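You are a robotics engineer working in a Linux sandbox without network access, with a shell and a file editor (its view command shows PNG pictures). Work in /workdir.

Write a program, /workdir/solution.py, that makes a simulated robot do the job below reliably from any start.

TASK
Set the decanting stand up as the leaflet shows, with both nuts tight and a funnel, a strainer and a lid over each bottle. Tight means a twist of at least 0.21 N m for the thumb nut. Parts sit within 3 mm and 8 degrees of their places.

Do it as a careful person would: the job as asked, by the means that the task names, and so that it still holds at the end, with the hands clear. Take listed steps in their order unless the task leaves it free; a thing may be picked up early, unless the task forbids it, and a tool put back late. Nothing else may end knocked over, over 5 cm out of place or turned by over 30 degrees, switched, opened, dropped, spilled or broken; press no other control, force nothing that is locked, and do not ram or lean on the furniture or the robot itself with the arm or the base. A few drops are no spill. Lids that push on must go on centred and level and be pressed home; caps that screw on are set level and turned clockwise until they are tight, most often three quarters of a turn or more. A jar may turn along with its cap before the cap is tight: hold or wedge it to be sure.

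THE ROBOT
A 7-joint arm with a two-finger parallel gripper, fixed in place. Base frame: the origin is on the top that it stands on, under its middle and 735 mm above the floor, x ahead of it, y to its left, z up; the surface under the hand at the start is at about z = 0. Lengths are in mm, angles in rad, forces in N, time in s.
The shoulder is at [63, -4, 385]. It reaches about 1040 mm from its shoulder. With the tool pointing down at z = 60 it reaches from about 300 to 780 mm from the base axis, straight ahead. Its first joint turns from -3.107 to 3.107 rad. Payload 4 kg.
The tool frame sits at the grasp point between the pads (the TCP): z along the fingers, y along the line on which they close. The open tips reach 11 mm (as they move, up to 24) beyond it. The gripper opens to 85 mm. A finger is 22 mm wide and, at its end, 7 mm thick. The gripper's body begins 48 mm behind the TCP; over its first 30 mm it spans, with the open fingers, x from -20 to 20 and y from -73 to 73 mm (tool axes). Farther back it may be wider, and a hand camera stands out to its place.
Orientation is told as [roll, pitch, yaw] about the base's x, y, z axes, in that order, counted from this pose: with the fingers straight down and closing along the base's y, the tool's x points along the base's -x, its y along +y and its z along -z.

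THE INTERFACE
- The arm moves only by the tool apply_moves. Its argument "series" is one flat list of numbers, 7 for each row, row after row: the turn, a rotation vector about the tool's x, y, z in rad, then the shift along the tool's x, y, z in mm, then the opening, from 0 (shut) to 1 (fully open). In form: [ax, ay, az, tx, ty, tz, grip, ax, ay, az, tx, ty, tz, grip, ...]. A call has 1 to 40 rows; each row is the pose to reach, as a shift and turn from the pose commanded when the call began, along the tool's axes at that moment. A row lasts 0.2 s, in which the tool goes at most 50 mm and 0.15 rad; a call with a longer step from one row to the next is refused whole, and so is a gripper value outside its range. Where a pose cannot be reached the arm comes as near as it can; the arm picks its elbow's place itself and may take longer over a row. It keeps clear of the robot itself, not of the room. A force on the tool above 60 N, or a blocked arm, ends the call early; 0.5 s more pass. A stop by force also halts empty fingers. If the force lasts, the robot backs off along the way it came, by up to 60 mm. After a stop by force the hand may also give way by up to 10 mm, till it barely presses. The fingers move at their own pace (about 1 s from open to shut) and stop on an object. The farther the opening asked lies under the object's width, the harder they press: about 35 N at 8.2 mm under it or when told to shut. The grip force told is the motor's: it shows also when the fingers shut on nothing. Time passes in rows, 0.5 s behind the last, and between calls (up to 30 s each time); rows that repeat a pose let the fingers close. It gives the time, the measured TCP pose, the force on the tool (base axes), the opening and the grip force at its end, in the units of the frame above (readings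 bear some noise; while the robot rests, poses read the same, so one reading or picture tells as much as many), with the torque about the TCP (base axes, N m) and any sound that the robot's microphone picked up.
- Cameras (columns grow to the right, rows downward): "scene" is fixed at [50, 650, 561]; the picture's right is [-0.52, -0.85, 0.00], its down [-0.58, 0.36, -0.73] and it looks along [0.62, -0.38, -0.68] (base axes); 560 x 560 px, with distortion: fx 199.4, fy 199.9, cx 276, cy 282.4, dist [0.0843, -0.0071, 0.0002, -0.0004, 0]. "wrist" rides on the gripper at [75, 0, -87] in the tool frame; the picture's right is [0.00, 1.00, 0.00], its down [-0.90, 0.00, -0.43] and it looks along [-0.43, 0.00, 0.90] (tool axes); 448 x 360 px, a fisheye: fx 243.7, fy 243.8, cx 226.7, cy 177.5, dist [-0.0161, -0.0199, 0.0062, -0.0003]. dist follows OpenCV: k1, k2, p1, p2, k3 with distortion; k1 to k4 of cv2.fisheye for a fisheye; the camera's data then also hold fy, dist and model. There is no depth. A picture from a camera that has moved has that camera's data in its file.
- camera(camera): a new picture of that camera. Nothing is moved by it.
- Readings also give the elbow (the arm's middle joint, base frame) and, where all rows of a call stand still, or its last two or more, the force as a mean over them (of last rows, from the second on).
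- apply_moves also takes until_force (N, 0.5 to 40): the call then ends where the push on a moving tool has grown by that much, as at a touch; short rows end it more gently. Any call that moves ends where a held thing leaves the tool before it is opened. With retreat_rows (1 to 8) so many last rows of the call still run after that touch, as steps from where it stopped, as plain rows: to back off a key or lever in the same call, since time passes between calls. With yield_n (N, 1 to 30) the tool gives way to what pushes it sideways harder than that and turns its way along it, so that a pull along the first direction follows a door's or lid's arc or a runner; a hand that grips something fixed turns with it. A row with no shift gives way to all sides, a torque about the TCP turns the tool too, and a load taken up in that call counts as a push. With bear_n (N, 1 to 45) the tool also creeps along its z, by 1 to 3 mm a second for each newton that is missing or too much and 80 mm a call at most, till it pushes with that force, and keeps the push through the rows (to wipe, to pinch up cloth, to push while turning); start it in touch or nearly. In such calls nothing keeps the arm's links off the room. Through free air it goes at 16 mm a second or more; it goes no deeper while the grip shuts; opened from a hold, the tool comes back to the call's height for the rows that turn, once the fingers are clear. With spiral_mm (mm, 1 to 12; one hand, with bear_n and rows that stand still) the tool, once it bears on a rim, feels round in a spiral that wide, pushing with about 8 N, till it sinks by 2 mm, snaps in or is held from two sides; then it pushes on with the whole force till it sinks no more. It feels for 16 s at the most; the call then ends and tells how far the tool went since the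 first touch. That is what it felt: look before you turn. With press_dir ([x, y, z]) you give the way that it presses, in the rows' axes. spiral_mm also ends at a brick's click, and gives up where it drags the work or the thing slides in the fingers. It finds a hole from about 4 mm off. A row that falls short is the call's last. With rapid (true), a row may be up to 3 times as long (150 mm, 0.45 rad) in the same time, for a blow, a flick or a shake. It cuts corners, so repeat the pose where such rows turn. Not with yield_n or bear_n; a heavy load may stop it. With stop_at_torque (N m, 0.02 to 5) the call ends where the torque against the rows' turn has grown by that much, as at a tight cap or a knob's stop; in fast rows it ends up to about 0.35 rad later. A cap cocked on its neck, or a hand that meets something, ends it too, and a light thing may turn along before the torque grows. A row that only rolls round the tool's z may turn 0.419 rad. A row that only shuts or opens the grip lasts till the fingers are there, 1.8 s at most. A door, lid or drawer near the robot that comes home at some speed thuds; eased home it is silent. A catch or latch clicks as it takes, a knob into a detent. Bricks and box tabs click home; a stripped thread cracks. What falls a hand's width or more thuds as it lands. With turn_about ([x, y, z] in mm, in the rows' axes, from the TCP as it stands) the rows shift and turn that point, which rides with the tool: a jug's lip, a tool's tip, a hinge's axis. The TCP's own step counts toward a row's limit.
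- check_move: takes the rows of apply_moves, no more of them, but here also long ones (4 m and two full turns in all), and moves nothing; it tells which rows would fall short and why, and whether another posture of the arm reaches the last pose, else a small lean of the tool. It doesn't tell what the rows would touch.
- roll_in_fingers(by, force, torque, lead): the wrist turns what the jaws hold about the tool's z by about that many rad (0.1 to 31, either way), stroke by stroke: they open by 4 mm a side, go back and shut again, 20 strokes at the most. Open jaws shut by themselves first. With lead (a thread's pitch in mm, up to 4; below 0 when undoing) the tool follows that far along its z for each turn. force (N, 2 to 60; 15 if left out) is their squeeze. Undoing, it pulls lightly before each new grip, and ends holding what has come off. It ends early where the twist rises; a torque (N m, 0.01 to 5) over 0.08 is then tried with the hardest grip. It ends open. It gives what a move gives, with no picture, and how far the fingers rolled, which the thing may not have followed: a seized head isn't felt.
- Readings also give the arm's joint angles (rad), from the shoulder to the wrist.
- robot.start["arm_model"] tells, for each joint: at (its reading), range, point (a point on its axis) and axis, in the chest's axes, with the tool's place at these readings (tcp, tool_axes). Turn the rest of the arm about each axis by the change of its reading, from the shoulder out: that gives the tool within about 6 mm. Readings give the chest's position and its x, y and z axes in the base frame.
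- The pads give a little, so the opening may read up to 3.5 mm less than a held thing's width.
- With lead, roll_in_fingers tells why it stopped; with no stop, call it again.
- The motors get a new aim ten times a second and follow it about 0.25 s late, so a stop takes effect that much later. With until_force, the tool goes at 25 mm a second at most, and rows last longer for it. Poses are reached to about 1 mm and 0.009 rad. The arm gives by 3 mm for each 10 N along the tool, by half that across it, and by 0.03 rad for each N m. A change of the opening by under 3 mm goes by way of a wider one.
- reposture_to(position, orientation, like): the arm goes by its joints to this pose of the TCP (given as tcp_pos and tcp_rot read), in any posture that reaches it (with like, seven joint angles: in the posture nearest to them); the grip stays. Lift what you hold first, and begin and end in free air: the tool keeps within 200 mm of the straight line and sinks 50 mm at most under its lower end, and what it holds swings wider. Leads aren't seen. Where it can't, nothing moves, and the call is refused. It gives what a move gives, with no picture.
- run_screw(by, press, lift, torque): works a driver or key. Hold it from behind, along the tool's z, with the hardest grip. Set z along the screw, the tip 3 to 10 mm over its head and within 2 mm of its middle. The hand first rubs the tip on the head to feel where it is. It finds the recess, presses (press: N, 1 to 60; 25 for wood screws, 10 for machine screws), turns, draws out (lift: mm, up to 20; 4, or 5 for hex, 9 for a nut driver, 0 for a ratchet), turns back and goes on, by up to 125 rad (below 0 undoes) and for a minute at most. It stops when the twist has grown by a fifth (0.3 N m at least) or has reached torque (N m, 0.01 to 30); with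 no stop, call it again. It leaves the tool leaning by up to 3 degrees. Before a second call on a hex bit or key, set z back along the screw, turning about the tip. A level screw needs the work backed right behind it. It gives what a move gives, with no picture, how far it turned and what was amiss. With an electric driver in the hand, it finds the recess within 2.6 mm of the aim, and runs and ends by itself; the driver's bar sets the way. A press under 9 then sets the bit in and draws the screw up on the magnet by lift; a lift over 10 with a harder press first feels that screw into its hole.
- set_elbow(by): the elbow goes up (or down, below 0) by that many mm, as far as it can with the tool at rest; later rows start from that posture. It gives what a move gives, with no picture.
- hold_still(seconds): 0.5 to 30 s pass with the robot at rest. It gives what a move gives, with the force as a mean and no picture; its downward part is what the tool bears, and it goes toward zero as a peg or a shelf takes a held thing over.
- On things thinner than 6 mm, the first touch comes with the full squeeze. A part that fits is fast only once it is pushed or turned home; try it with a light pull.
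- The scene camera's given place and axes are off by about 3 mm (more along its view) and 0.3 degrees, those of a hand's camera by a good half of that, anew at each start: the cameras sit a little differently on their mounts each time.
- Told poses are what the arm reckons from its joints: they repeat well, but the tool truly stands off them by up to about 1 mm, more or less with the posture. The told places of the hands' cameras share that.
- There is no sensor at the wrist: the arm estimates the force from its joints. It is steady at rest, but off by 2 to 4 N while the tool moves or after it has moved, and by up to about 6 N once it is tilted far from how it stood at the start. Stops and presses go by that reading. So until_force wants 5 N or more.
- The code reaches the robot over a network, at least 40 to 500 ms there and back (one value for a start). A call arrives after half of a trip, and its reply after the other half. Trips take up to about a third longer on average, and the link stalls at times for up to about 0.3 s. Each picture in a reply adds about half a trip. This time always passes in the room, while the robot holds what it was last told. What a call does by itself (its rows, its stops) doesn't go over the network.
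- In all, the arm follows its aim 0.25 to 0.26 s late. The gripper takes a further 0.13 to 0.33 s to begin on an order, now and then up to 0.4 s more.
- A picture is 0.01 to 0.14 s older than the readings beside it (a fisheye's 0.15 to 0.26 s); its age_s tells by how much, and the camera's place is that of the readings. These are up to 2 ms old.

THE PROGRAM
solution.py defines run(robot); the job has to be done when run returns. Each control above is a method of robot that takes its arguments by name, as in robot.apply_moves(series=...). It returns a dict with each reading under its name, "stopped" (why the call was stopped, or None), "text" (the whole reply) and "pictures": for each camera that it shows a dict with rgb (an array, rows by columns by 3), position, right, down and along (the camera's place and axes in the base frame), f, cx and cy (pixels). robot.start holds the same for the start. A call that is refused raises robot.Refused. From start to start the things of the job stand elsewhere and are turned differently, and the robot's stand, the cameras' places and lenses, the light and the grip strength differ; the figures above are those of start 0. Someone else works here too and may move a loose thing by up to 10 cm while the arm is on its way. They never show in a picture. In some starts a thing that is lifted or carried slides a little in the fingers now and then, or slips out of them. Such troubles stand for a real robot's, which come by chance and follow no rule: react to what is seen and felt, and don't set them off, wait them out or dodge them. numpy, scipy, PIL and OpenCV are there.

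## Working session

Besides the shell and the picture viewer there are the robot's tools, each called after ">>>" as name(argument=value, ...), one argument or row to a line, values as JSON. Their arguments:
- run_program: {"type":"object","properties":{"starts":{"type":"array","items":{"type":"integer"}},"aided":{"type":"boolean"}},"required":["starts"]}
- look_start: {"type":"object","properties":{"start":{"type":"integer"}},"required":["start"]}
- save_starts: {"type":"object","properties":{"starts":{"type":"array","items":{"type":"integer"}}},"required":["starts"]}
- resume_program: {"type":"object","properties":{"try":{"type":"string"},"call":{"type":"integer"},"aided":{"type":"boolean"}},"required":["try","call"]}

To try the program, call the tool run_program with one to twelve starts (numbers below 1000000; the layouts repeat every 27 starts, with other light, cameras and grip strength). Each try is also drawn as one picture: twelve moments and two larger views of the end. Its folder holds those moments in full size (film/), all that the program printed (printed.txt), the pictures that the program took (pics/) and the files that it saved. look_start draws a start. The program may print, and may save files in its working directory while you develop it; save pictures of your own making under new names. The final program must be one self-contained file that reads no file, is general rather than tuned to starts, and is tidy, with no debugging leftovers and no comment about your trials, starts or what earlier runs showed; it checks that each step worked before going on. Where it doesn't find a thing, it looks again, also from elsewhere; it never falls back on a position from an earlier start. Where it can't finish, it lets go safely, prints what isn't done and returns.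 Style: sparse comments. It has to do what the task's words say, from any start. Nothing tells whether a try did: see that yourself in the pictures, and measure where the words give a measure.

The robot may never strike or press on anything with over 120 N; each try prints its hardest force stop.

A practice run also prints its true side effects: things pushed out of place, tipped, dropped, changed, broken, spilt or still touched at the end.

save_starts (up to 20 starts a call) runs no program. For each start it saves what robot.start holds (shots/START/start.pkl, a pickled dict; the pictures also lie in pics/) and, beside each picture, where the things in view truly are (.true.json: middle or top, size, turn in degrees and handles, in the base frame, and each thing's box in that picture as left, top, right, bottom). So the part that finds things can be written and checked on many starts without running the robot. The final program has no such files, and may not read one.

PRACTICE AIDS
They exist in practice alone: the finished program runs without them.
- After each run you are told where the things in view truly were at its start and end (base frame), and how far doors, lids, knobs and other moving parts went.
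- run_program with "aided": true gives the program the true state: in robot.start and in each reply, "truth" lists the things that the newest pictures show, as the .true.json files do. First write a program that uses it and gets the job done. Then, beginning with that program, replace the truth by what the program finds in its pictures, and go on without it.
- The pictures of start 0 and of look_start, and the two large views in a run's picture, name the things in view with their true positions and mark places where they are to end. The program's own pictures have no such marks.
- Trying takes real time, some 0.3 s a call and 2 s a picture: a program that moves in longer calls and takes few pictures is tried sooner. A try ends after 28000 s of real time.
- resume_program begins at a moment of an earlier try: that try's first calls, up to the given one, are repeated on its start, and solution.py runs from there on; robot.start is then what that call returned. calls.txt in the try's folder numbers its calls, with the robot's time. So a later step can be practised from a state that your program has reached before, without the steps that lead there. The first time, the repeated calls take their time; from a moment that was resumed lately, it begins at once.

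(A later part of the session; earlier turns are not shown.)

```bash
cd /workdir && cat src/e_scene.py
```

```text
# ---------------------------------------------------------------- what is where

def overlap(one, other):
    """Whether two things would fill much of the same room."""
    one, other = sorted((one, other), key=lambda thing: thing.shape.radius)
    points = moved(inverse(other.T) @ one.T, one.shape.skin[::9])
    inside = [((points > solid.skin.min(0)) & (points < solid.skin.max(0))).all(1) for solid in other.shape.solids]
    return np.any(inside, 0).mean() > .2


class Scene:
    def __init__(self):
        self.things = [Thing(PEDESTAL, pose())]
        self.bench = None
        self.lost, self.confirmed, self.ruled_out = [], [], []

    def all(self, *shapes):
        return [thing for thing in self.things if thing.shape in shapes]

    def loose(self, *shapes):
        return [thing for thing in self.all(*shapes) if thing.home is None and not thing.held]

    def stand(self):
        return self.all(BASE) + [thing for thing in self.things if thing.home is not None]

    def missing(self):
        wanted = [TUBE_BOARD, PEG_BOARD, BASE, *STEPS]
        for thing in self.things:
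            if thing.shape in wanted:
                wanted.remove(thing.shape)
        return wanted

    def lose(self, thing, place=None):
        self.things.remove(thing)
        self.lost.append((thing, (thing.centre if place is None else place) * [1, 1, 0]))
        self.ruled_out += [thing] * (not thing.held)

    def on_bench(self, places):
        x, y, _ = np.moveaxis(moved(inverse(self.bench), places), -1, 0)
        behind_leaflet = (abs(x) < 210) & (y > 0)
        under_robot = (places[..., 0] < 115) & (abs(places[..., 1]) < 210)
        return (x > -560) & (x < 610) & (y > -540) & (y < 195) & ~behind_leaflet & ~under_robot

    def find_leaflet(self, views):
        """Sets the bench frame: on the table under the leaflet's lower edge, y toward the wall."""
        clues = [Clues(view, self.things) for view in views]
        places = grid(np.arange(-400, 1000., 5), np.arange(-600, 900., 5), [0]).reshape(280, 300, 3)
        spots = likely_spots(LEAFLET, clues, places, norm(places) > 300)
        found = search(LEAFLET, stances(LEAFLET, 0), clues, spots, [])
        _, share, sheet = max(found, key=lambda f: f[1], default=(0, 0, None))
        if share > .4:
            self.things.append(sheet)
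            self.bench = pose(sheet.T[:3, 3] * [1, 1, 0], turn(Z * yaw_of(sheet.T)))
        return self.bench is not None

    def candidates(self, views, shapes, around=None, reach=0, upright=False, perched=False, effort=1):
        """Fits of the shapes on the table and the boards or, if perched, on top of other things."""
        low, high = ((-700, -800), (1100, 900)) if around is None else (around[:2] - reach, around[:2] + reach)
        axes = [np.arange(a, b, 5.) for a, b in zip(low, high)]
        places = grid(*axes, [0]).reshape(*map(len, axes), 3)
        allowed = self.on_bench(places)
        if perched and shapes:
            heights = Heights(self)
            places[..., 2] = heights.levels[1][heights.index(places)]
            allowed &= places[..., 2] > BOARD_TOP + 3
        if not (shapes and allowed.any()):
            return []
        box = np.ix_(*(np.arange(used.min(), used.max() + 1) for used in np.nonzero(allowed)))
        clues, found = [Clues(view, self.things) for view in views], []
        for shape in shapes:
            if perched:
                alike = [thing for thing in self.things if thing.shape.round and thing.shape.colour == shape.colour]
                clues = [Clues(view, alike + self.all(LEAFLET)) for view in views]
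            spots = likely_spots(shape, clues, places[box], allowed[box], effort)
            axes = stances(shape, yaw_of(self.bench))[:1 if upright else None]
            found += search(shape, axes, clues, spots, self.things)
        return found

    def adopt(self, found, least):
        for _, share, thing in sorted(found, key=lambda f: -f[1]):
            rivals = [other for other in self.things if other.shape is not LEAFLET and not other.held
                      and (other.shape.colour == 'wood') == (thing.shape.colour == 'wood')]
            refuted = any(other.shape is thing.shape and norm(other.centre - thing.centre) < 30 for other in self.ruled_out)
            if share > max(least, .56 * refuted) and thing.shape in self.missing() and self.on_bench(thing.centre):
                if not any(overlap(thing, other) for other in rivals):
                    self.things.append(thing)

    def find(self, views, shapes=None, least=.45, **where):
        """Looks for those of the shapes that are missing, on the whole bench or around a point."""
        shapes = [shape for shape in dict.fromkeys(self.missing()) if shapes is None or shape in shapes]
        self.adopt(self.candidates(views, shapes, **where), least)

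    def calibrate(self, views):
        """Measures the camera's place by the open pads, and its aim by the things that stand level at known heights."""
        unmasked = [copy.copy(view) for view in views[-6:]]
        for view in unmasked:
            view.free = np.ones_like(view.free)
        pads = Thing(OPEN_PADS, pose(), held=True)
        fit([([pads], play(1e-3, 1e-3, 1e-6, 1e-6))], unmasked, (), (10, 6, 3, 2), play(2, 2, 3e-4, 3e-4))
        level = [thing for thing in self.all(TUBE_BOARD, BASE, *STEPS) if set_down(thing, self.things)]
        fit([([thing], play(3, .1, .001, .03)) for thing in level], views, self.things, (5, 3, 2), play(.02, .02, .004, .004))

    def survey(self, views):
        self.find(views, (TUBE_BOARD, PEG_BOARD), least=.35)
        self.find(views, (BAR, NEST, LID, NUT), least=.35)
        self.calibrate(views)
        self.find(views, (SLEEVE, FUNNEL, BOTTLE, STRAINER), least=.55, upright=True)
        self.find(views, (BASE,))
        self.find(views, least=.5)
        self.find(views, least=.42, effort=6)
        self.calibrate(views)

    def trial(self, thing, views, spread, reaches):
        """Fits a copy of a thing. Returns the share of its outline that is borne out, the points tried and the copy."""
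        twin, others = copy.copy(thing), [other for other in self.things if other is not thing]
        fit([([twin], spread)], views, others, reaches)
        share, tried = support(twin, views, others)
        return share * min(1, colour_share(twin, views) / .2), tried, twin

    def review(self, views, place):
        """Forgets the loose things near a place that are not where they were, and looks for what is missing."""
        for thing in self.loose(*STEPS):
            if norm((thing.centre - place)[:2]) < 170:
                share, tried, _ = self.trial(thing, views, play(2, 1, .03, .03), (4, 2))
                if share < .25 and tried > 50:
                    self.lose(thing)
        self.find(views, around=place, reach=200)

    def measure(self, part, views):
        """Finds a loose part anew in close views. Returns whether it is still there."""
        self.things.remove(part)
        clues = [Clues(view, self.things) for view in views]
        axes = stances(part.shape, yaw_of(part.T), leaning=True)
        found = search(part.shape, axes, clues, [part.centre * [1, 1, 0]], self.things)
        found.append(polish(Thing(part.shape, part.T), views, self.things))
        if not part.shape.round:
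            found.append(polish(Thing(part.shape, found[0][2].T @ pose(axes=turn(.03 * Y))), views, self.things))
        _, share, best = max(found, key=lambda f: f[0])
        if part.shape is NUT and best.tilt < .2 and max(sheen(best, view) for view in views) < .085:
            _, share, best = polish(Thing(NUT, best.T @ pose(14 * Z, turn(np.pi * Y))), views, self.things)
        self.things.append(part)
        if share < part.shape.sure:
            self.lose(part)
            return False
        part.T = best.T
        self.confirmed.append(part)
        return True

    def track_stand(self, views, spread=2):
        """Fits the base with all that is on it. Returns how well the views bear that out."""
        stand = self.stand()
        fit([(stand, play(spread, .02, 1e-4, spread / 100))], views, self.things, (2 + 2 * spread, 3, 2))
        shares, tried = np.array([support(thing, views, self.things) for thing in stand]).T
        return shares @ tried / (tried.sum() + 1)

    def find_stand(self, views):
        """Looks for the stand near where it was. Returns whether it was found."""
        stand = self.stand()
        base, others = stand[0], [thing for thing in self.things if thing not in stand]

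        def move_to(T):
            change = pose([*T[:2, 3], 0], turn(Z * yaw_of(T))) @ inverse(base.T)
            for thing in stand:
                thing.T = change @ thing.T

        clues, spots = [Clues(view, others) for view in views], base.T[:3, 3] + grid((-70, 0, 70), (-70, 0, 70), [0])
        trials = [(0, base.T)]
        for T in [base.T] + [found[2].T for found in search(BASE, stances(BASE, yaw_of(base.T)), clues, spots, others)]:
            move_to(T)
            trials.append((self.track_stand(views, 3), base.T))
        share, T = max(trials, key=lambda trial: trial[0])
        move_to(T if share > .52 else trials[0][1])
        return share > .52

    def at_home(self, part, views):
        """Whether the views show a fitted part at its home, and not much better a little way off. Updates its pose."""
        home = self.stand()[0].T @ part.home
        share, _, near = self.trial(part, views, play(1.5, .3, .005, .01), (3, 2))
        better, _, free = self.trial(part, views, play(3, 3, .05, .03), (6, 3, 2))
        share, found = (better, free) if better > share + .06 else (share, near)
        lifted = (moved(inverse(home) @ found.T, part.shape.skin) - part.shape.skin)[:, 2]
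        beside = norm(moved(inverse(home), found.centre)[:2])
        good = share > part.shape.sure and beside < 4 and abs(lifted).max() < (3.5 if part.shape.round else 2.3)
        part.T = pose([*found.centre[:2], part.home[2, 3]], turn(Z * yaw_of(found.T))) if good else found.T
        return good
```

```bash
cd /workdir && cat src/i_job.py
```

```text
# ---------------------------------------------------------------- the job

class Job:
    def __init__(self, robot):
        self.arm, self.scene = Arm(robot), Scene()
        self.grip = self.held_at = None
        self.failed_grips, self.tight = [], []

    # Looking

    def look_from(self, T):
        self.arm.travel(T, Heights(self.scene), exact=False)
        return self.arm.look()

    def inspect(self, place, **options):
        """Two close views of a place."""
        pairs = vantages(place, Heights(self.scene), self.arm.opening, **options)
        if not pairs:
            raise Setback('there is no clear place to look from')
        return [self.look_from(T) for T in sorted(pairs[0], key=self.arm.off)]

    def scan(self, shift=0, height=350):
        """Views of the whole bench from above."""
        rows = (-280, -80) if not shift else (-380, -190, 0)
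        spots = [(x + shift, y, 0) for k, x in enumerate(range(430, -400, -160)) for y in rows[::(-1) ** k]]
        spots = [spot for spot in moved(self.scene.bench, spots) if norm((spot - SHOULDER)[:2]) > 170]
        return [self.look_from(overhead(spot, height)) for spot in spots]

    def survey(self):
        arm, scene = self.arm, self.scene
        arm.go(pose(Z * (370 - arm.tool[2, 3])) @ arm.tool)
        facing, views = to_polar(arm.tool, 0)[0], []
        for offset in (.8, 0, -.8, -1.4, -.4, .4, 1.2):
            axes = turn(Z * min(facing + offset, 1.65)) @ OUTWARD
            views.append(self.look_from(pose(SHOULDER + axes @ [400, 0, 5], axes @ turn(.55 * Y))))
            if len(views) > 2 and scene.find_leaflet(views):
                break
        else:
            raise Setback('the leaflet was not found')
        views += self.scan()
        scene.survey(views)
        self.confirm(views)
        if scene.missing():
            views += self.scan(shift=80, height=300)
            scene.survey(views)
            self.confirm(views)
        self.find(BASE)
        views = [self.inspect(scene.stand()[0].centre - 40 * Z, rolls=[roll], apart=0)[0] for roll in (-2.3, -.8, .8, 2.3)]
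        scene.calibrate(views)

    def confirm(self, views, **where):
        """Looks closely at doubtful new finds, and takes the next best for those that prove wrong."""
        scene = self.scene
        for _ in range(8):
            doubtful = [thing for thing in scene.loose(BASE, *STEPS)
                        if thing not in scene.confirmed and support(thing, views, scene.things)[0] < .5]
            if not doubtful:
                scene.confirmed = list(scene.things)
                return
            if not scene.measure(doubtful[0], self.inspect(doubtful[0].centre)):
                scene.lost.pop()
                scene.find(views, least=.35, effort=6, **where)

    def retrace(self):
        """Looks for lost parts around where they were last."""
        scene = self.scene
        while scene.lost:
            thing, place = scene.lost.pop()
            if thing.shape in scene.missing():
                views = self.inspect(place, distances=(300, 360), apart=90)
                scene.review(views, place)
                scene.find(views, [thing.shape], around=place, reach=280, least=.5, perched=True)
                scene.find(views, [thing.shape], around=place, reach=280, effort=4)
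                self.confirm(views, around=place, reach=280)
                if thing.held and norm((place - scene.stand()[0].centre)[:2]) < 200:
                    self.check_stand(thing.shape)

    def check_stand(self, shape):
        """A part that fell on the stand may have dropped into its home, or knocked a bottle out."""
        scene = self.scene
        for home in self.homes(shape) if [shape] == self.remaining()[:1] else []:
            if shape in scene.missing():
                scene.things.append(Thing(shape, self.seat(shape, home), home=home))
                if not self.seated(scene.things[-1]):
                    scene.things.pop()
        for bottle in scene.all(BOTTLE) if BAR in self.remaining() else []:
            if bottle.home is not None and not self.seated(bottle):
                bottle.home = None

    def find(self, shape):
        """Searches the bench for missing parts of that shape, and makes sure that there is a loose one."""
        scene = self.scene
        self.retrace()
        for shift in (0, 80):
            if shape in scene.missing():
                views = self.scan(shift, height=300)
                scene.find(views, least=.5)
                scene.find(views, [shape], least=.5, perched=True)
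                scene.find(views, [shape], least=.4, effort=6)
                self.confirm(views)
        if not scene.loose(shape):
            scene.ruled_out.clear()
            raise Setback(f'no loose {shape.name} was found')

    def locate(self, shape):
        """A loose part of that shape, freshly measured, and the views of it."""
        for _ in range(4):
            self.find(shape)
            part = min(self.scene.loose(shape), key=lambda thing: norm(thing.centre - self.arm.tool[:3, 3]))
            place = part.centre
            views = self.inspect(place)
            present = self.scene.measure(part, views)
            self.scene.review(views, place)
            if present and part in self.scene.things:
                return part, views
        raise Setback(f'the {shape.name} could not be made out')

    # Taking and setting down

    def homes(self, shape):
        """The free places of that shape, in the base's frame."""
        offset = 0 if shape in (NEST, BAR) else POST_X if shape in (SLEEVE, NUT) else BOTTLE_X
        taken = [thing.home[0, 3] for thing in self.scene.all(shape) if thing.home is not None]
        return [pose([x, 0, SEAT[shape]]) for x in sorted({-offset, offset}) if x not in taken]

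    def bearer(self, shape, home):
        return min((thing for thing in self.scene.stand() if thing.shape is BEARER[shape]),
                   key=lambda thing: 0 if thing.home is None else abs(thing.home[0, 3] - home[0, 3]))

    def seat(self, shape, home):
        """The pose of a home, lined up with the part that bears it."""
        bearer = self.bearer(shape, home)
        T = bearer.T if bearer.home is None else bearer.T @ inverse(bearer.home)
        return pose([*(T @ home)[:2, 3], home[2, 3]], turn(Z * yaw_of(T)))

    def choose(self, part, goals, **demands):
        """The best plan that the arm can carry out, shunning grips like those that have failed."""
        heights, shunned = Heights(self.scene, [part]), list(self.failed_grips)
        options = plans(part, goals, heights, **demands)
        for _ in range(min(len(options), 12)):
            options.sort(key=lambda plan: plan.cost + sum(2 / (1 + (apart(part.T @ plan.T, T) / 40) ** 2) for T in shunned))
            plan = options.pop(0)
            target = part.T @ plan.T
            if self.arm.can_reach([target @ pose(-APPROACH * Z), target], heights):
                return plan
            shunned.append(target)

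    def take(self, part, views, plan):
        arm, scene = self.arm, self.scene
        self.grip, above = plan.grip, part.T @ plan.T @ pose(-APPROACH * Z)
        self.failed_grips.append(part.T @ plan.T)
        arm.travel(above, Heights(scene))
        arm.open_to(self.grip.wide)
        view = arm.look()
        spread = play(1.5, .1, .001, .01) if part.tilt < .03 else play(1.5, .5, .03, .01)
        if scene.trial(part, [view], spread, (4, 2))[0] < part.shape.sure - .12:
            raise Setback(f'the {part.shape.name} is not where it was')
        fit([([part], spread)], [view, view] + views, scene.things, (3, 2))
        target = part.T @ plan.T
        arm.go(target @ pose(-28 * Z))
        if arm.go(target, 4, until_force=8):
            arm.go(target, 1.5, until_force=8)
        if arm.off(target) > 2.5:
            arm.go(above)
            raise Setback(f'the fingers did not get round the {part.shape.name}')
        arm.open_to(0)
        if abs(arm.opening - self.grip.width + .7) > 3:
            arm.open_to(self.grip.wide)
            arm.go(above)
            scene.lose(part)
            raise Setback(f'the {part.shape.name} was not gripped as planned')
        self.held_at = squared(inverse(arm.tool) @ part.T, inverse(plan.T))
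        part.T, part.held, arm.load = self.held_at, True, part
        arm.go(pose(25 * Z) @ arm.tool, 8)
        self.failed_grips.pop()

    def weigh_up(self, view):
        """Measures how the load sits in the fingers: much as it was gripped, unless it has plainly slid."""
        load = self.arm.load
        others = [thing for thing in self.scene.things if thing is not load]

        def trial(lean, spread, reaches):
            thing = Thing(load.shape, pose(axes=turn(Y * lean)) @ self.held_at, held=True)
            fit([([thing], spread)], [view], others, reaches)
            return support(thing, [view], others)[0], thing.T

        share, load.T = trial(0, (1.2, 1, .4, .005, .01 if load.shape.round else .05, .015), (4, 2, 2))
        slid, T = max((trial(lean, (4, 1, 4, .02, .15, .03), (9, 5, 3, 2)) for lean in (0, -.2, .2)), key=lambda t: t[0])
        turned = norm(T[:3, 2] - load.axis) > (.04 if load.shape.radius > 30 else .1)
        if slid > max(share + (-.02 if turned else .12), .35):
            load.T = self.held_at = T

    def ways_down(self, goal, base=None):
        """Tool poses that have the load at the goal, and their costs; at a price, it may be let go a little too high."""
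        load, goals = self.arm.load, [(pose(Z * short) @ goal, price) for short, price in ((0, 0), (2, 1), (6, 5))]
        poses, costs = placing_costs(load.shape, self.grip._replace(T=inverse(load.T)), goals, Heights(self.scene), base, 2)
        return poses[:len(poses) // 3], costs.reshape(3, -1).min(0)

    def carry(self, goal, clearance, base=None):
        """Brings the load that far above the goal."""
        arm, heights = self.arm, Heights(self.scene)
        poses, costs = self.ways_down(goal, base)
        for k in np.argsort(costs)[:24:2 if arm.load.shape.round else 1]:
            above = pose(Z * clearance) @ poses[k]
            if np.isfinite(costs[k]) and arm.can_reach([above, poses[k]], heights):
                return arm.travel(above, heights)
        raise Setback(f'the {arm.load.shape.name} cannot be set down as it is held')

    def aim(self, goal):
        """The tool pose nearest to the present one that has the load at the goal."""
        load = self.arm.load
        turned = pose(np.zeros(3), turn(np.outer(np.arange(0, TAU, .002 if load.shape.round else np.pi), Z)))
        poses = goal @ turned @ inverse(load.T)
        return poses[np.sum(poses[:, :3, :3] * self.arm.tool[:3, :3], (1, 2)).argmax()]

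    def release(self, goal, home=None):
        arm, load = self.arm, self.arm.load
        arm.load, load.T, load.held, load.home = None, goal, False, home
        arm.open_to(release_width(self.grip))
        arm.go(arm.tool @ pose(-APPROACH * Z), 14)
        arm.open_to(85)

    def set_aside(self, stages):
        """Sets the load down at the best goal of the first list that has a fit one."""
        arm = self.arm
        self.weigh_up(arm.look())
        for goals in stages:
            costs = [cost + self.ways_down(T)[1].min() for T, cost in goals]
            goal, _ = goals[np.argmin(costs)]
            if np.isfinite(min(costs)):
                break
        self.carry(goal, 30)
        self.weigh_up(arm.look())
        target = self.aim(goal)
        arm.go(pose(8 * Z) @ target, 10)
        arm.go(pose(-2 * Z) @ target, 1, until_force=5)
        self.release(goal)

    def shift(self, part, views):
        """Moves a loose part to a free place. Returns whether it could be gripped for that."""
        for goals in spare_places(part, part.tilt, self.scene):
            plan = self.choose(part, goals)
            if plan:
                self.take(part, views, plan)
                self.set_aside([goals])
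                return True
        return False

    def make_room(self, part):
        for thing in obstacles(part, self.scene):
            views = self.inspect(thing.centre)
            if not self.scene.measure(thing, views) or self.shift(thing, views):
                return
        self.scene.lose(part)
        raise Setback(f'there is no way to grip the {part.shape.name}')

    # Fitting

    def follow_stand(self, views):
        """Measures the stand in the views, and looks for it where they do not show it. Returns whether they did."""
        scene = self.scene
        if scene.track_stand(views) > .4:
            return True
        if not scene.find_stand(views):
            self.arm.go(pose(Z * (300 - self.arm.tool[2, 3])) @ self.arm.tool)
            if not scene.find_stand([self.look_from(overhead(scene.stand()[0].centre * [1, 1, 0] + shift, 380))
                                     for shift in moved(pose(axes=scene.bench[:3, :3]), np.outer((-80, 80), X))]):
                raise Setback('the stand was not found')
        return False

    def align(self, home):
        """Brings the load over its home by sight. Returns the tool pose that seats it."""
        arm, scene, shape = self.arm, self.scene, self.arm.load.shape
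        hover, above_posts = ENTRY[shape] + HOVER - SEAT[shape], POST_TOP + HOVER - SEAT[shape]
        for tolerance in (5, 5, 5, 10, 15, 20):
            view = arm.look()
            self.weigh_up(view)
            if not self.follow_stand([view]):
                self.carry(self.seat(shape, home), max(hover, above_posts), scene.stand()[0])
                continue
            bearer = self.bearer(shape, home)
            if bearer.home is not None:
                fit([([bearer], play(.7, .03, 3e-4, .005))], [view], scene.things, (2, 2))
            target = self.aim(self.seat(shape, home))
            if arm.off(pose(Z * hover) @ target) < tolerance:
                return target
            arm.go(pose(Z * max(arm.tool[2, 3] - target[2, 3], hover)) @ target, 14, until_force=15)
            arm.go(pose(Z * hover) @ target, 20)
        raise Setback(f'the {shape.name} could not be lined up')

    def lower(self, target, depth):
        """Goes down toward the seat till it bears, slowly near the entry and the seat. Returns the gap that is left."""
        arm = self.arm
        levels = np.arange(depth + 6, -9, -1.5)
        levels = levels[(abs(levels - depth) < 6) | (levels < 13) | (np.arange(len(levels)) % 3 == 0)]
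        levels = levels[levels < arm.tool[2, 3] - target[2, 3] - .5]
        if len(levels):
            arm.follow(pose(np.outer(levels, Z)) @ target, until_force=7)
        return arm.tool[2, 3] - target[2, 3]

    def feel_in(self, target, depth, slack):
        """Lowers the load into its seat; where it lands on a rim, it is lifted and tried a little to the side."""
        arm, gap, landings = self.arm, depth + 3, []
        ahead = unit(target[:3, 0] * [1, 1, 0])
        tries = [pose(x * ahead + y * np.cross(Z, ahead)) @ target for x, y in HOPS]
        if not arm.load.shape.round:
            tries[1:1] = [target @ arm.load.T @ pose(axes=turn(Z * twist)) @ inverse(arm.load.T) for twist in TWISTS]
        for shifted in tries:
            if landings:
                arm.go(pose(3 * Z) @ arm.commanded)
            arm.go(pose(Z * (gap + 3)) @ shifted, 8, until_force=15)
            before, gap = np.inf, self.lower(shifted, depth)
            while slack < gap < before - 2:
                before, gap = gap, self.lower(shifted, depth)
            if gap <= slack:
                return True
            landings.append(gap)
            if gap > depth + 2.5:
                break
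        if min(landings) > depth + 1:
            self.held_at = pose((depth - min(landings)) * target[2, :3]) @ self.held_at
        return False

    def insert(self):
        arm, shape = self.arm, self.arm.load.shape
        base, depth = self.scene.stand()[0], ENTRY[shape] - SEAT[shape]
        home = min(self.homes(shape), key=lambda T: self.ways_down(self.seat(shape, T), base)[1].min())
        self.carry(self.seat(shape, home), max(ENTRY[shape], POST_TOP) + HOVER - SEAT[shape], base)
        for slack in (3, 4.5, 6, 6):
            target = self.align(home)
            if self.feel_in(target, depth, min(slack, depth * (.35 + slack / 20))):
                return self.release(self.seat(shape, home), home)
            arm.go(pose(Z * (depth + HOVER)) @ target, 14)
        raise Setback(f'the {shape.name} does not go in')

    def seated(self, part):
        """Looks whether a fitted part is in its place; in doubt, also from another side."""
        for rolls in ((0, -.8, .8), (-1.6, 1.6, -2.3, 2.3)):
            part.T = self.seat(part.shape, part.home)
            views = self.inspect(part.centre, rolls=rolls)
            self.follow_stand(views)
            if self.scene.at_home(part, views):
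                return True
        return False

    def install(self, shape):
        """Fits one part. Where no grip serves both to take and to fit it, it is first set down nearby."""
        for _ in range(5):
            part, views = self.locate(shape)
            seats = [(self.seat(shape, home), 0) for home in self.homes(shape)]
            plan = self.choose(part, seats, base=self.scene.stand()[0], limit=8)
            if plan:
                self.take(part, views, plan)
                self.insert()
                if self.seated(part):
                    return
                part.home = None
                raise Setback(f'the {shape.name} is not seated')
            if not self.shift(part, views):
                self.make_room(part)
        raise Setback(f'no grip was found to fit the {shape.name}')

    def twist(self, **stroke):
        arm = self.arm
        stopped = arm.read(arm.robot.roll_in_fingers(**stroke))
        arm.asked = arm.opening
        if stopped and 'twist' not in stopped:
            raise Setback(f'the nut could not be turned ({stopped})')
        return arm.reply['fingers rolled']

    def tighten(self, nut):
        """Runs the nut down till the twist rises at once, and ends with a short stroke at the hardest grip."""
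        arm, scene = self.arm, self.scene
        poses = pose(nut.T[:3, 3]) @ spins(NUT) @ hold(9 * Z, 0, 30, 6)
        target = poses[Heights(scene, [nut]).cost(poses, [40]).argmin()]
        arm.travel(target @ pose(-APPROACH * Z), Heights(scene))
        arm.open_to(44)
        view = arm.look()
        if not self.follow_stand([view]):
            raise Setback('the stand has been moved')
        fit([([nut], play(1, .1, .002))], [view], scene.things, (3, 2))
        target[:2, 3] = nut.centre[:2]
        arm.go(target @ pose(-20 * Z))
        if arm.go(target, 4, until_force=8) and arm.go(target, 1.5, until_force=8) and arm.off(target) > 3:
            raise Setback('the fingers did not get round the nut')
        rolled, travel = 0, nut.T[2, 3] - TIGHT_NUT
        while rolled < travel / PITCH * TAU + 20:
            stroke = self.twist(by=12, force=15, torque=.3, lead=PITCH)
            if stroke < 1:
                break
            rolled += stroke
            sunk = target[:3, 3] - Z * min(rolled / TAU * PITCH, travel)
            arm.go(pose(sunk, tipped(-arm.tool[:3, 2]).T @ arm.tool[:3, :3]))
        self.twist(by=.35, force=60, torque=.5)
        arm.go(arm.tool @ pose(-APPROACH * Z), 14)
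        arm.open_to(85)
        nut.home[2, 3] = nut.T[2, 3] = TIGHT_NUT
        if not self.seated(nut):
            raise Setback('the nut is not down on the bar')
        self.tight.append(nut)

    def recover(self):
        """Empties the hand and lifts it clear."""
        arm, scene = self.arm, self.scene
        if arm.load and arm.opening > 6:
            try:
                self.set_aside(spare_places(arm.load, Thing(arm.load.shape, arm.tool @ arm.load.T).tilt, scene))
            except (Setback, arm.robot.Refused):
                pass
        if arm.load:
            scene.lose(arm.load, arm.tool[:3, 3])
            arm.load = None
        if arm.opening > 6:
            arm.open_to(max(arm.asked, arm.opening + 4))
        arm.go(arm.tool @ pose(-30 * Z), 14)
        arm.open_to(85)

    def attempt(self, step, *arguments):
        for _ in range(8):
            try:
                return step(*arguments)
            except (Setback, self.arm.robot.Refused) as setback:
                reason = str(setback)
                print('Setback:', reason)
                self.recover()
        raise Setback(reason)

    def remaining(self):
        steps = list(STEPS)
        for thing in self.scene.stand()[1:]:
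            steps.remove(thing.shape)
        return steps

    def advance(self):
        """Does the next step."""
        self.retrace()
        slack = [nut for nut in self.scene.all(NUT) if nut.home is not None and nut not in self.tight]
        if slack:
            self.tighten(slack[0])
        elif self.remaining():
            self.install(self.remaining()[0])

    def final_check(self):
        """Looks at the uppermost parts once more; a lid that is out of place is to be fitted again."""
        for lid in self.scene.all(LID):
            if not self.seated(lid):
                lid.home = None


def run(robot):
    job = Job(robot)
    try:
        job.attempt(job.survey)
        for _ in range(2 * len(STEPS)):
            if job.remaining():
                job.attempt(job.advance)
                if not job.remaining():
                    job.attempt(job.final_check)
    except Setback as setback:
        print(f'Stopped, as {setback}.')
    job.arm.go(pose(Z * 40) @ job.arm.tool)
    left = [f'fit a {shape.name}' for shape in job.remaining()] + ['tighten a nut'] * (2 - len(job.tight))
    print(f'Not done: {", ".join(left)}.' if left else 'The stand is set up.')
```

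```bash
cd /workdir && cat src/f_room.py src/g_arm.py src/h_plan.py
```

```text
# ---------------------------------------------------------------- room for the arm

SHOULDER = np.array([60, 0, 385.])
UPPER_ARM, FOREARM, HAND = 421, 314.5, 309.5
REACH = 726
OUTWARD = np.diag([1., -1, -1])


def bearing_of(point):
    return np.arctan2(point[..., 1] - SHOULDER[1], point[..., 0] - SHOULDER[0])


def posture(T):
    """Elbow, wrist, the wrist's bend and its roll for tool poses, with the elbow up."""
    wrist, along = moved(T, -HAND * Z), T[..., :3, 2]
    way, distance = unit(wrist - SHOULDER), norm(wrist - SHOULDER)[..., None]
    out = (UPPER_ARM ** 2 - FOREARM ** 2 + distance ** 2) / (2 * distance)
    elbow = SHOULDER + way * out + unit(Z - way * way[..., 2:]) * np.sqrt(np.maximum(UPPER_ARM ** 2 - out ** 2, 0))
    forearm, side = unit(wrist - elbow), unit(np.cross(Z, way))
    hinge = np.cross(forearm, along)
    hinge = hinge * np.sign(np.sum(hinge * side, -1, keepdims=True) + 1e-9) + .1 * side
    roll = np.arctan2(np.sum(hinge * T[..., :3, 0], -1), -np.sum(hinge * T[..., :3, 1], -1))
    return elbow, wrist, np.arccos(np.clip(np.sum(forearm * along, -1), -1, 1)), roll


def strain(T):
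    """How awkward tool poses are for the arm; infinite where they are out of reach."""
    _, wrist, bend, roll = posture(T)
    distance, tilt = norm(wrist - SHOULDER), np.arccos(np.clip(-T[..., 2, 2], -1, 1))
    cost = (roll / 3) ** 2 + np.maximum(distance - 700, 0) / 30 + .6 * tilt + 3 * np.maximum(tilt - .8, 0)
    cost = cost + 4 * np.maximum(.3 - bend, 0) + 2 * np.maximum(abs(roll) - 2.3, 0) + 10 * np.maximum(abs(roll) - 2.75, 0)
    cost = cost + np.maximum(270 - distance, 0) / 30 + 2 * (norm(wrist[..., :2] - MAST) < wrist[..., 2] / 3)
    cost = cost + 6 * np.maximum(bearing_of(wrist) - 1.75, 0)
    fits = (distance < REACH) & (norm((wrist - SHOULDER)[..., :2]) > 195) & (distance > 245)
    return np.where(fits & (bend < 1.92) & (abs(roll) < 3) & (tilt < 1.7), cost, np.inf)


@functools.lru_cache(None)
def hand_points(opening, coarse):
    """Points on the hand and wrist, and the height that each must keep."""
    boxes = hand_boxes(opening)
    parts = [(box_skin(*box, 4 * coarse), 1) for box in boxes[[0, 1, 4, 5]]]
    parts += [(box_skin(*box, 7 * coarse), 4) for box in boxes[[2, 3, 6, 7, 8, 9, 10]]]
    ring = heading(span(0, TAU, .2 * coarse))
    parts += [(ring * (40 if z > -140 else 50) + z * Z, 8) for z in span(-100, -360, 9 * coarse)]
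    points = np.vstack([np.c_[points, np.full(len(points), keep)] for points, keep in parts])
    points = np.unique(points.round(2), axis=0).astype(np.float32)
    return points[:, :3], points[:, 3]


class Heights:
    """The height of all that stands on the table, widened by 3, 7 and 14 mm, and by an arm's radius."""
    CORNER, CELL, CELLS = np.array([-600, -900]), 2, (900, 950)

    def __init__(self, scene, without=()):
        top = np.zeros(self.CELLS, np.float32)
        for thing in scene.things:
            if not thing.held and thing not in without:
                points = moved(thing.T, thing.shape.skin)
                np.maximum.at(top, self.index(points), points[:, 2])
        if scene.bench is not None:
            for x, y, height in (((-210, 210), (150, 200), 265), ((-2000, 2000), (215, 2000), 2000),
                                 ((640, 2000), (-2000, 2000), 2000)):
                corners = moved(scene.bench, grid(x, y, [0])[[0, 1, 3, 2]])
                cv2.fillConvexPoly(top, ((corners[:, :2] - self.CORNER) / self.CELL)[:, ::-1].astype(np.int32), height)
        self.levels = [cv2.dilate(top, cv2.getStructuringElement(cv2.MORPH_ELLIPSE, (n, n))) for n in (3, 7, 15)]
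        self.wide = cv2.dilate(np.where(top < 300, top, 0), np.ones((55, 55)))

    def index(self, points):
        return tuple(np.clip((points[..., k] - self.CORNER[k]) / self.CELL, 0, self.CELLS[k] - 1).astype(np.int32)
                     for k in (0, 1))

    def gaps(self, poses, points, keep=0):
        """For each widening and pose, how high the points stay above everything."""
        points = moved(poses.astype(np.float32), points.astype(np.float32))
        at, height = self.index(points), points[..., 2] - keep
        return np.array([(height - level[at]).min(-1) for level in self.levels])

    def hand_gaps(self, poses, opening):
        elbow, wrist, _, _ = posture(poses)
        arm = wrist + np.linspace(0, 1, 6)[:, None, None] * (elbow - wrist)
        return np.minimum(self.gaps(poses, *hand_points(round(opening), 1)),
                          (arm[..., 2] - self.wide[self.index(arm)]).min(0) - 60)

    def cost(self, poses, openings, extra=0, within=0):
        """How awkward and cramped tool poses are; infinite where they are impossible or not near the best."""
        least, cost = strain(poses) + extra, np.full(len(poses), np.inf)
        order = np.argsort(least)[:np.isfinite(least).sum()]
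        order = order[self.gaps(poses[order], *hand_points(round(min(openings)), 7))[0] >= 0]
        for k in range(0, len(order), 8):
            some = order[k:k + 8]
            if least[some[0]] > cost.min() + within:
                break
            cost[some] = least[some] + sum(cramp(self.hand_gaps(poses[some], opening)) for opening in openings)
        return cost


def cramp(gaps):
    return np.where(gaps[0] < 0, np.inf, 1. * (gaps[1] < 0) + .3 * (gaps[2] < 0))


def to_polar(T, roll):
    """Bearing and radius of the wrist, height of the tool, its lean and its roll (the one nearest to roll)."""
    wrist = moved(T, -HAND * Z) - SHOULDER
    bearing = bearing_of(wrist + SHOULDER)
    axes = turn(-Z * bearing) @ T[:3, :3] @ OUTWARD
    lean = tipped(axes[:, 2])
    return np.array([bearing, norm(wrist[:2]), T[2, 3], *turn_of(lean)[:2], roll + wrap(turn_of(lean.T @ axes)[2] - roll)])


def from_polar(rows):
    bearing, radius, height, _, _, roll = rows.T
    axes = turn(np.outer(bearing, Z)) @ turn(np.c_[rows[:, 3:5], 0 * roll]) @ turn(np.outer(roll, Z)) @ OUTWARD
    rise = height - HAND * axes[:, 2, 2] - SHOULDER[2]
    radius = np.minimum(radius, np.sqrt(np.maximum((REACH + 3) ** 2 - rise ** 2, 1)))
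    return pose(SHOULDER + heading(bearing) * radius[:, None] + np.outer(rise, Z) + HAND * axes[:, :, 2], axes)


def sweep(start, end, step, swing, bulge=0):
    """Poses from one set of polar values to another, in steps of about that length and angle at most."""
    def between(count):
        shares = np.linspace(0, 1, count + 1)[:, None]
        return from_polar(start + shares * (end - start) + 4 * bulge * shares * (1 - shares) * np.eye(6)[1])

    poses = between(40)
    lengths = norm(np.diff(poses[:, :3, 3], axis=0))
    angles = norm(turn_of(np.swapaxes(poses[:-1, :3, :3], 1, 2) @ poses[1:, :3, :3]))
    return between(int(40 * max(lengths.max() / step, angles.max() / swing)) + 1)[1:]


# ---------------------------------------------------------------- the arm

class Setback(Exception):
    """A step did not go as planned and may be tried again."""


class Arm:
    def __init__(self, robot):
        self.robot, self.load = robot, None
        self.read(robot.start)
        self.asked = min(self.opening, 85)
        self.mount = Mount(inverse(self.tool) @ camera_pose(robot.start['pictures']['wrist']))

    def read(self, reply, meant=None):
        """Takes in a reply. Rows count from the commanded pose, which is steadier than the measured one."""
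        self.reply, self.opening, self.joints = reply, reply['opening'], reply['joint angles']
        self.tool = pose(reply['tcp_pos'], Rotation.from_euler('xyz', reply['tcp_rot']).as_matrix() @ np.diag([-1, 1, -1]))
        self.commanded = self.tool
        if meant is not None and not reply['stopped'] and self.off(meant) < 2:
            self.commanded = blend(meant, self.tool, np.array([.3]))[0]
        return reply['stopped']

    def rows(self, poses):
        steps = inverse(self.commanded) @ poses
        rows = np.c_[turn_of(steps[:, :3, :3]), steps[:, :3, 3], np.full(len(steps), self.asked / 85)]
        return rows.ravel().tolist()

    def follow(self, poses, **options):
        """Moves through the poses. Returns why it was stopped, if it was."""
        for k in range(0, len(poses), 32):
            part = np.concatenate([self.line(poses[k], 45, .14), poses[k + 1:k + 32]])
            stopped = self.read(self.robot.apply_moves(series=self.rows(np.concatenate([part, part[-1:]])), **options), part[-1])
            if self.load and self.asked == 0 and self.opening < 6:
                raise Setback(f'the {self.load.shape.name} slipped out of the fingers')
            if stopped or self.off(part[-1]) > 30:
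                return stopped or 'fell short'

    def line(self, target, step=40, swing=.13):
        change = inverse(self.commanded) @ target
        count = max(norm(change[:3, 3]) / step, norm(turn_of(change[:3, :3])) / swing, 1)
        return blend(self.commanded, target, span(0, 1, 1 / count)[1:])

    def off(self, target):
        return apart(self.tool, target)

    def go(self, target, step=40, **options):
        return self.follow(self.line(target, step), **options)

    def open_to(self, opening):
        self.asked = min(opening, 85)
        self.read(self.robot.apply_moves(series=[0, 0, 0, 0, 0, 0, self.asked / 85] * 2), self.commanded)

    def look(self):
        return View(self.robot.camera(camera='wrist')['pictures']['wrist'], self.tool, self.mount, self.opening)

    def clearance(self, poses, heights):
        """How far the hand and its load stay above all near them, and above the table."""
        gaps, lowest = heights.hand_gaps(poses, max(self.opening, self.asked)), poses[:, 2, 3].min() - 24
        if self.load:
            gaps = np.minimum(gaps, heights.gaps(poses @ self.load.T, self.load.shape.skin[::4]))
            lowest = min(lowest, moved(poses @ self.load.T, self.load.shape.skin[::4])[..., 2].min())
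        return gaps, lowest

    def route(self, target, heights, step=42, swing=.13):
        """Up, round the shoulder at the least height that clears all, and down to the target."""
        start, end = to_polar(self.commanded, self.joints[6]), to_polar(target, posture(target)[3])
        far, best = norm((target - self.tool)[:2, 3]) > 160, (np.inf,)
        for level, bulge in itertools.product(np.arange(min(start[2], end[2]), 500, 20), (0, 80)):
            over = [np.r_[ends[:2], max(ends[2], level), ends[3:]] for ends in (start, end)]
            gaps, lowest = self.clearance(sweep(*over, 14, .12, bulge), heights)
            faults = (gaps < 15).sum(1) @ [20, 3, 1] + 5 * (far and lowest < 120)
            if faults < best[0]:
                best = faults, over, bulge
            if not faults:
                break
        _, over, bulge = best
        legs = [sweep(a, b, step, swing, c) for a, b, c in zip([start, *over], [*over, end], (0, bulge, 0))
                if abs(a - b).max() > 1e-3]
        return np.concatenate([np.concatenate([leg, leg[-1:]]) for leg in legs] + [target[None]])[:-1 if legs else 1]

    def can_reach(self, poses, heights):
        """Whether the arm can get to the first pose and on through the others."""
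        self.unwind()
        rows = self.rows(np.concatenate([self.route(poses[0], heights, 130, .4), poses]))
        try:
            return 'fall short' not in self.robot.check_move(series=rows)['text']
        except self.robot.Refused:
            return True

    def travel(self, target, heights, exact=True):
        for tries in range(3):
            self.unwind(anyway=tries == 2)
            stopped = self.follow(self.route(target, heights))
            if not stopped and self.off(target) > 3:
                stopped = self.go(target)
            self.raise_elbow()
            if self.off(target) < 5 or not exact and self.off(target) < 60:
                return
        if exact:
            raise Setback(f'the hand could not get there ({stopped or "fell short"})')

    def unwind(self, anyway=False):
        """Takes a twisted arm by its joints to an easy posture, high over the table."""
        if anyway or abs(self.joints[0]) > 2.5 or self.joints[1] > 1.65 or abs(self.joints[2]) > 1.3:
            self.go(pose(Z * max(320 - self.tool[2, 3], 0)) @ self.tool)
            bearing = float(np.clip(bearing_of(self.tool[:3, 3]), -.8, 1.1))
            self.read(self.robot.reposture_to(position=(SHOULDER + 420 * heading(bearing)).tolist(), orientation=[0, 0, wrap(bearing + np.pi)],
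                                              like=[bearing, .35, 0, 1.55, 0, 1.25, 0]))

    def raise_elbow(self):
        sag = posture(self.tool)[0][2] - self.reply['elbow'][2]
        if sag > 30 and to_polar(self.tool, 0)[0] < 1.5:
            self.read(self.robot.set_elbow(by=float(sag)))

# ---------------------------------------------------------------- grips and places

Grip = collections.namedtuple('Grip', 'T width wide cost')
Plan = collections.namedtuple('Plan', 'cost grip T')

# For round parts: bands (lower end, upper end, width, cost) with holds (height on the axis, depth behind the tips).
BANDS = {
    BOTTLE: [((0, 60, 28, 0), [(50, 14), (52, 8), (38, 11), (26, 11), (38, 6), (15, 6)])],
    SLEEVE: [((0, 102, 18, 0), [(88, 14), (80, 7), (55, 7), (80, 3), (60, 3), (30, 4)])],
    NUT: [((4, 14, 30, 0), [(9, 6.5), (9, 4.5), (10, 3), (9, 11), (6.5, 3), (8, 3.5)])],
    FUNNEL: [((40, 62, 42, 0), [(53, 8), (54, 4), (51, 14), (45, 5)]), ((0, 28, 10, 3), [(16, 10), (14, 4)])],
    STRAINER: [((0, 29, 37, 0), [(25, 3.4), (22, 5), (17, 6), (15, 13), (9, 5)])],
    LID: [((10, 22, 14, 0), [(17, 5), (18, 3), (17, 1.5)]), ((7, 10, 40, 1.5), [(8.5, 4), (8.5, 9)])],
}
SEAT = {NEST: 10, BOTTLE: 14, SLEEVE: 14, BAR: 116, NUT: 131, FUNNEL: 84, STRAINER: 126, LID: 149}
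ENTRY = {NEST: 14, BOTTLE: 26, SLEEVE: POST_TOP, BAR: POST_TOP, NUT: POST_TOP, FUNNEL: 124, STRAINER: 146, LID: 155}
BEARER = {NEST: BASE, BOTTLE: NEST, SLEEVE: BASE, BAR: BASE, NUT: BASE, FUNNEL: BAR, STRAINER: FUNNEL, LID: STRAINER}
# The tilt at which a part lies halfway to upright, and others from which it sinks to that when it is let go.
HALFWAY = {BOTTLE: (90,), SLEEVE: (90,), STRAINER: (90, 110), NUT: (90, 100), FUNNEL: (61, 90, 110), LID: (0, 35, 50)}
TIGHT_NUT, PITCH, APPROACH, HOVER = 124, 1.25, 55, 28
HOPS = ((0, 0), (1.3, 0), (-1.3, 0), (.7, 1.1), (-.7, -1.1), (-.7, 1.1), (.7, -1.1), (2.5, 0), (-2.5, 0))
TWISTS = (.009, -.009)


def hold(anchor, lean, width, depth, yaw=0):
    axes = turn(Z * yaw) @ turn(Y * lean) @ OUTWARD
    return pose(anchor - axes[:, 2] * (tip_reach(width) - depth), axes)


def clear_of_own(shape, T, width):
    x, y, z = moved(inverse(T), shape.skin).T
    fingers = (abs(y) > width / 2 + .8) & (abs(x) < 12) & (z < tip_reach(width) + 1)
    return not (fingers | (abs(x) < 24) & (z < -42) | (z < -72)).any()


@functools.lru_cache(None)
def grips(shape):
    """The ways to hold a shape, best first: the tool's pose in the shape's frame."""
    found = []
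    if shape.round:
        leans = np.radians(np.arange(-180, 180, 11.25))
        for (low, high, width, cost), holds in BANDS[shape]:
            for (rank, (height, depth)), lean, side in itertools.product(enumerate(holds), leans, (0, -7, 7)):
                T = hold(height * Z, lean, width, depth) @ pose(side * X)
                x, _, z = moved(inverse(T), np.outer(span(low, high, .5), Z)).T
                inset = np.minimum(11 - abs(x), tip_reach(width) - z)
                touch = np.sum(inset > 0) / 2
                if touch > min(5, high - low - 1) and inset.max() > 2.5 and clear_of_own(shape, T, width):
                    merit = cost + .15 * rank + abs(side) / 7 + abs(lean) * (3 if shape is NUT else 1.2)
                    merit += max(8 - touch, 0) / 3 + max(5 - inset.max(), 0) / 2
                    found += [Grip(T, width, width + 18, merit), Grip(T, width, width + 8, merit + .6)]
    else:
        width, height = 2 * shape.high[1], shape.high[2] / 2
        shifts = [x for x in (0, -20, 20, -45, 45, -80, 80) if abs(x) < shape.high[0]]
        for lean, x, depth in itertools.product(np.radians(np.arange(-50, 51, 10)), shifts, (7, 5, 2.5, 0)):
            merit = 1 + 2 * abs(lean) + abs(x) / 30 + (7 - depth) / 6
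            found.append(Grip(hold(np.array([x, 0, height]), lean, width, depth), width, width + 14, merit))
        bore, depths = (15, (7.5, 6)) if shape is NEST else (14, (10, 6))
        for lean, depth in itertools.product((0, -.15, .15, -.3, .3, -.42, .42), depths):
            cos, sin = np.cos(lean), abs(np.sin(lean))
            if depth * cos + 11 * sin < 10.8:
                half_finger = (11 / cos + 11 * cos + depth * sin) / 2 - sin
                web = 2 * (BOTTLE_X - np.sqrt(bore ** 2 - half_finger ** 2))
                merit = 4 * abs(lean) + (depths[0] - depth) / 4
                found.append(Grip(hold(shape.high[2] * Z, lean, web, depth, np.pi / 2), web, 54, merit))
    return sorted(found, key=lambda grip: grip.cost)


@functools.lru_cache(None)
def spins(shape):
    """The turns about its own axis that leave the shape the same."""
    return pose(np.zeros(3), turn(np.outer(np.arange(0, TAU, TAU / 36 if shape.round else np.pi), Z)))


def placing_costs(shape, grip, goals, heights, base=None, within=0):
    """The tool poses that set a held shape at the goals, (pose, cost), and their costs. The camera should overlook the base."""
    turned = spins(shape) @ grip.T
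    poses = np.concatenate([T @ turned for T, _ in goals])
    extra = np.repeat([cost for _, cost in goals], len(turned)) + strain(pose(Z * 90) @ poses) / 3
    if base:
        extra += norm((moved(poses, 60 * X) - base.centre)[:, :2]) / 200 + 30 * np.maximum(poses[:, 2, 2] + .55, 0)
    return poses, heights.cost(poses, (grip.width, release_width(grip)), extra, within)


def release_width(grip):
    return min(grip.wide, grip.width + 9)


def plans(part, goals, heights, base=None, limit=np.inf, enough=24):
    """Ways to take the part and set it at one of the goals, which are (pose, cost)."""
    found, turned = [], spins(part.shape)
    for grip in grips(part.shape):
        if grip.cost > limit or len(found) > enough and grip.cost > min(plan.cost for plan in found) - .5:
            break
        taking = heights.cost(part.T @ turned @ grip.T, (grip.wide, grip.width), within=.3)
        if grip.cost + taking.min() < min([limit] + [plan.cost + 3 for plan in found]):
            costs = grip.cost + taking + placing_costs(part.shape, grip, goals, heights, base)[1].min()
            found += [Plan(costs[k], grip, turned[k] @ grip.T) for k in np.argsort(costs)[:8:2] if costs[k] < limit]
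    return found


def obstacles(part, scene):
    """The loose parts that leave no room to grip one, the likeliest first."""
    near = sorted((thing for thing in scene.loose(*STEPS) if thing is not part and norm(thing.centre - part.centre) < 190),
                  key=lambda thing: norm(thing.centre - part.centre))
    for count in range(1, len(near) + 1):
        heights, turned = Heights(scene, [part, *near[:count]]), part.T @ spins(part.shape)
        if any(np.isfinite(heights.cost(turned @ grip.T, (grip.wide, grip.width)).min()) for grip in grips(part.shape)):
            return near[:count][::-1]
    return []


def squared(measured, planned):
    """A part's pose in the tool's frame once the closing fingers have centred it."""
    T = planned.copy()
    T[[0, 2], 3] += (moved(measured, inverse(planned)[:3, 3]))[[0, 2]]
    return T


def free_spots(shape, scene, heights):
    """Three roomy spots on the table, within easy reach."""
    spots = grid(np.arange(100, 700, 20.), np.arange(-500, 600, 20.), [0])
    spots = spots[scene.on_bench(spots) & (abs(norm((spots - SHOULDER)[:, :2]) - 450) < 110)]
    room = np.full(len(spots), 0.)
    for radius in range(10, 140, 10):
        around = spots[:, None] + radius * heading(span(0, TAU, 10 / radius))
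        free = (heights.levels[1][heights.index(around)] <= (0 if radius < shape.radius + 15 else radius / 2)).all(1)
        room += 10 * (free & (room == radius - 10) & scene.on_bench(around).all(1))
    merit = room - abs(norm((spots - SHOULDER)[:, :2]) - 480) / 6 - norm(spots - scene.stand()[0].centre) / 20
    for _ in range(3):
        spot = spots[merit.argmax()]
        merit[norm(spots - spot) < 120] = -np.inf
        yield spot


def resting(shape, spot, tilt, swing):
    """The pose of a shape on the table, tilted toward a direction that is counted from outward."""
    axes = turn(Z * (bearing_of(spot) + swing)) @ turn(Y * tilt)
    return pose(spot - Z * ((shape.skin - shape.centre) @ axes[2]).min() - axes @ shape.centre, axes)


def spare_places(part, tilt, scene):
    """Lists of goals on free parts of the table, best first: upright, halfway to that, and at the part's own tilt."""
    shape, heights = part.shape, Heights(scene, [part])
    spots = list(free_spots(shape, scene, heights))
    ways = list(itertools.product(spots, np.arange(1, 5) * TAU / 4))
    upright = [(resting(shape, spot, 0, swing), 2 * abs(np.cos(swing))) for spot, swing in ways[::4 if shape.round else 1]]
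    yield upright
    if shape.round:
        goals, tilts = [], np.radians(HALFWAY[shape])
        for spot, swing in ways:
            sequels = plans(Thing(shape, resting(shape, spot, tilts[0], swing)), upright, heights, enough=0)
            goals += [(resting(shape, spot, angle, swing), min(plan.cost for plan in sequels) + angle)
                      for angle in tilts if sequels and angle < tilt + .5]
        yield from [goals] * bool(goals)
        yield [(resting(shape, spot, tilt, swing), abs(np.cos(swing))) for spot, swing in ways]


def overhead(spot, height):
    """The tool pose from which the camera looks down on a spot, leaning out to far ones."""
    bearing, distance = min(bearing_of(spot), 1.85), norm((spot - SHOULDER)[:2])
    axes = turn(Z * bearing) @ OUTWARD @ turn(Y * (np.clip((distance - 560) / 650, 0, .6) + .1))
    way, ray = heading(bearing), axes @ [-.2, 0, 1]
    place = SHOULDER * [1, 1, 0] + way * distance + ray * height / ray[2] - axes @ [75, 0, -87]
    return pose(place + way * max(310 - (place - SHOULDER) @ way, 0), axes)


def vantages(target, heights, opening, distances=(210, 250, 300, 360), rolls=(0, -.8, .8, -1.6, 1.6, -2.3, 2.3), apart=60):
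    """Pairs of tool poses from which the camera overlooks the target, best first."""
    options = grid(distances, (0, .25, .5, .75), rolls, (0, -.35, .35))
    distance, lean, roll, bank = options.T
    bearing = turn(Z * bearing_of(target))
    axes = bearing @ turn(np.outer(bank, X) - np.outer(lean, Y)) @ turn(np.outer(roll, Z)) @ OUTWARD
    eyes = target - distance[:, None] * (axes @ unit(np.array([-.17, 0, 1])))
    pairs = pose(eyes - axes @ [75, 0, -87], axes)[:, None] @ pose(np.outer(np.unique([-apart, apart]), Y))
    costs = strain(pairs).mean(1) + distance / 100
    order = np.argsort(costs)[:min(80, np.isfinite(costs).sum())]
    for k in order:
        eyes = moved(pairs[k], np.array([75., 0, -87]))
        line = target + np.linspace(.2, 1, 25)[:, None, None] * (eyes - target)
        hidden = (line[..., 2] < heights.levels[1][heights.index(line)]).any(0)
        costs[k] += 100 * (heights.hand_gaps(pairs[k], opening)[2].min() < 20) + 1.5 * hidden.sum()
    return [pairs[k] for k in order[np.argsort(costs[order])] if costs[k] < 100]
```

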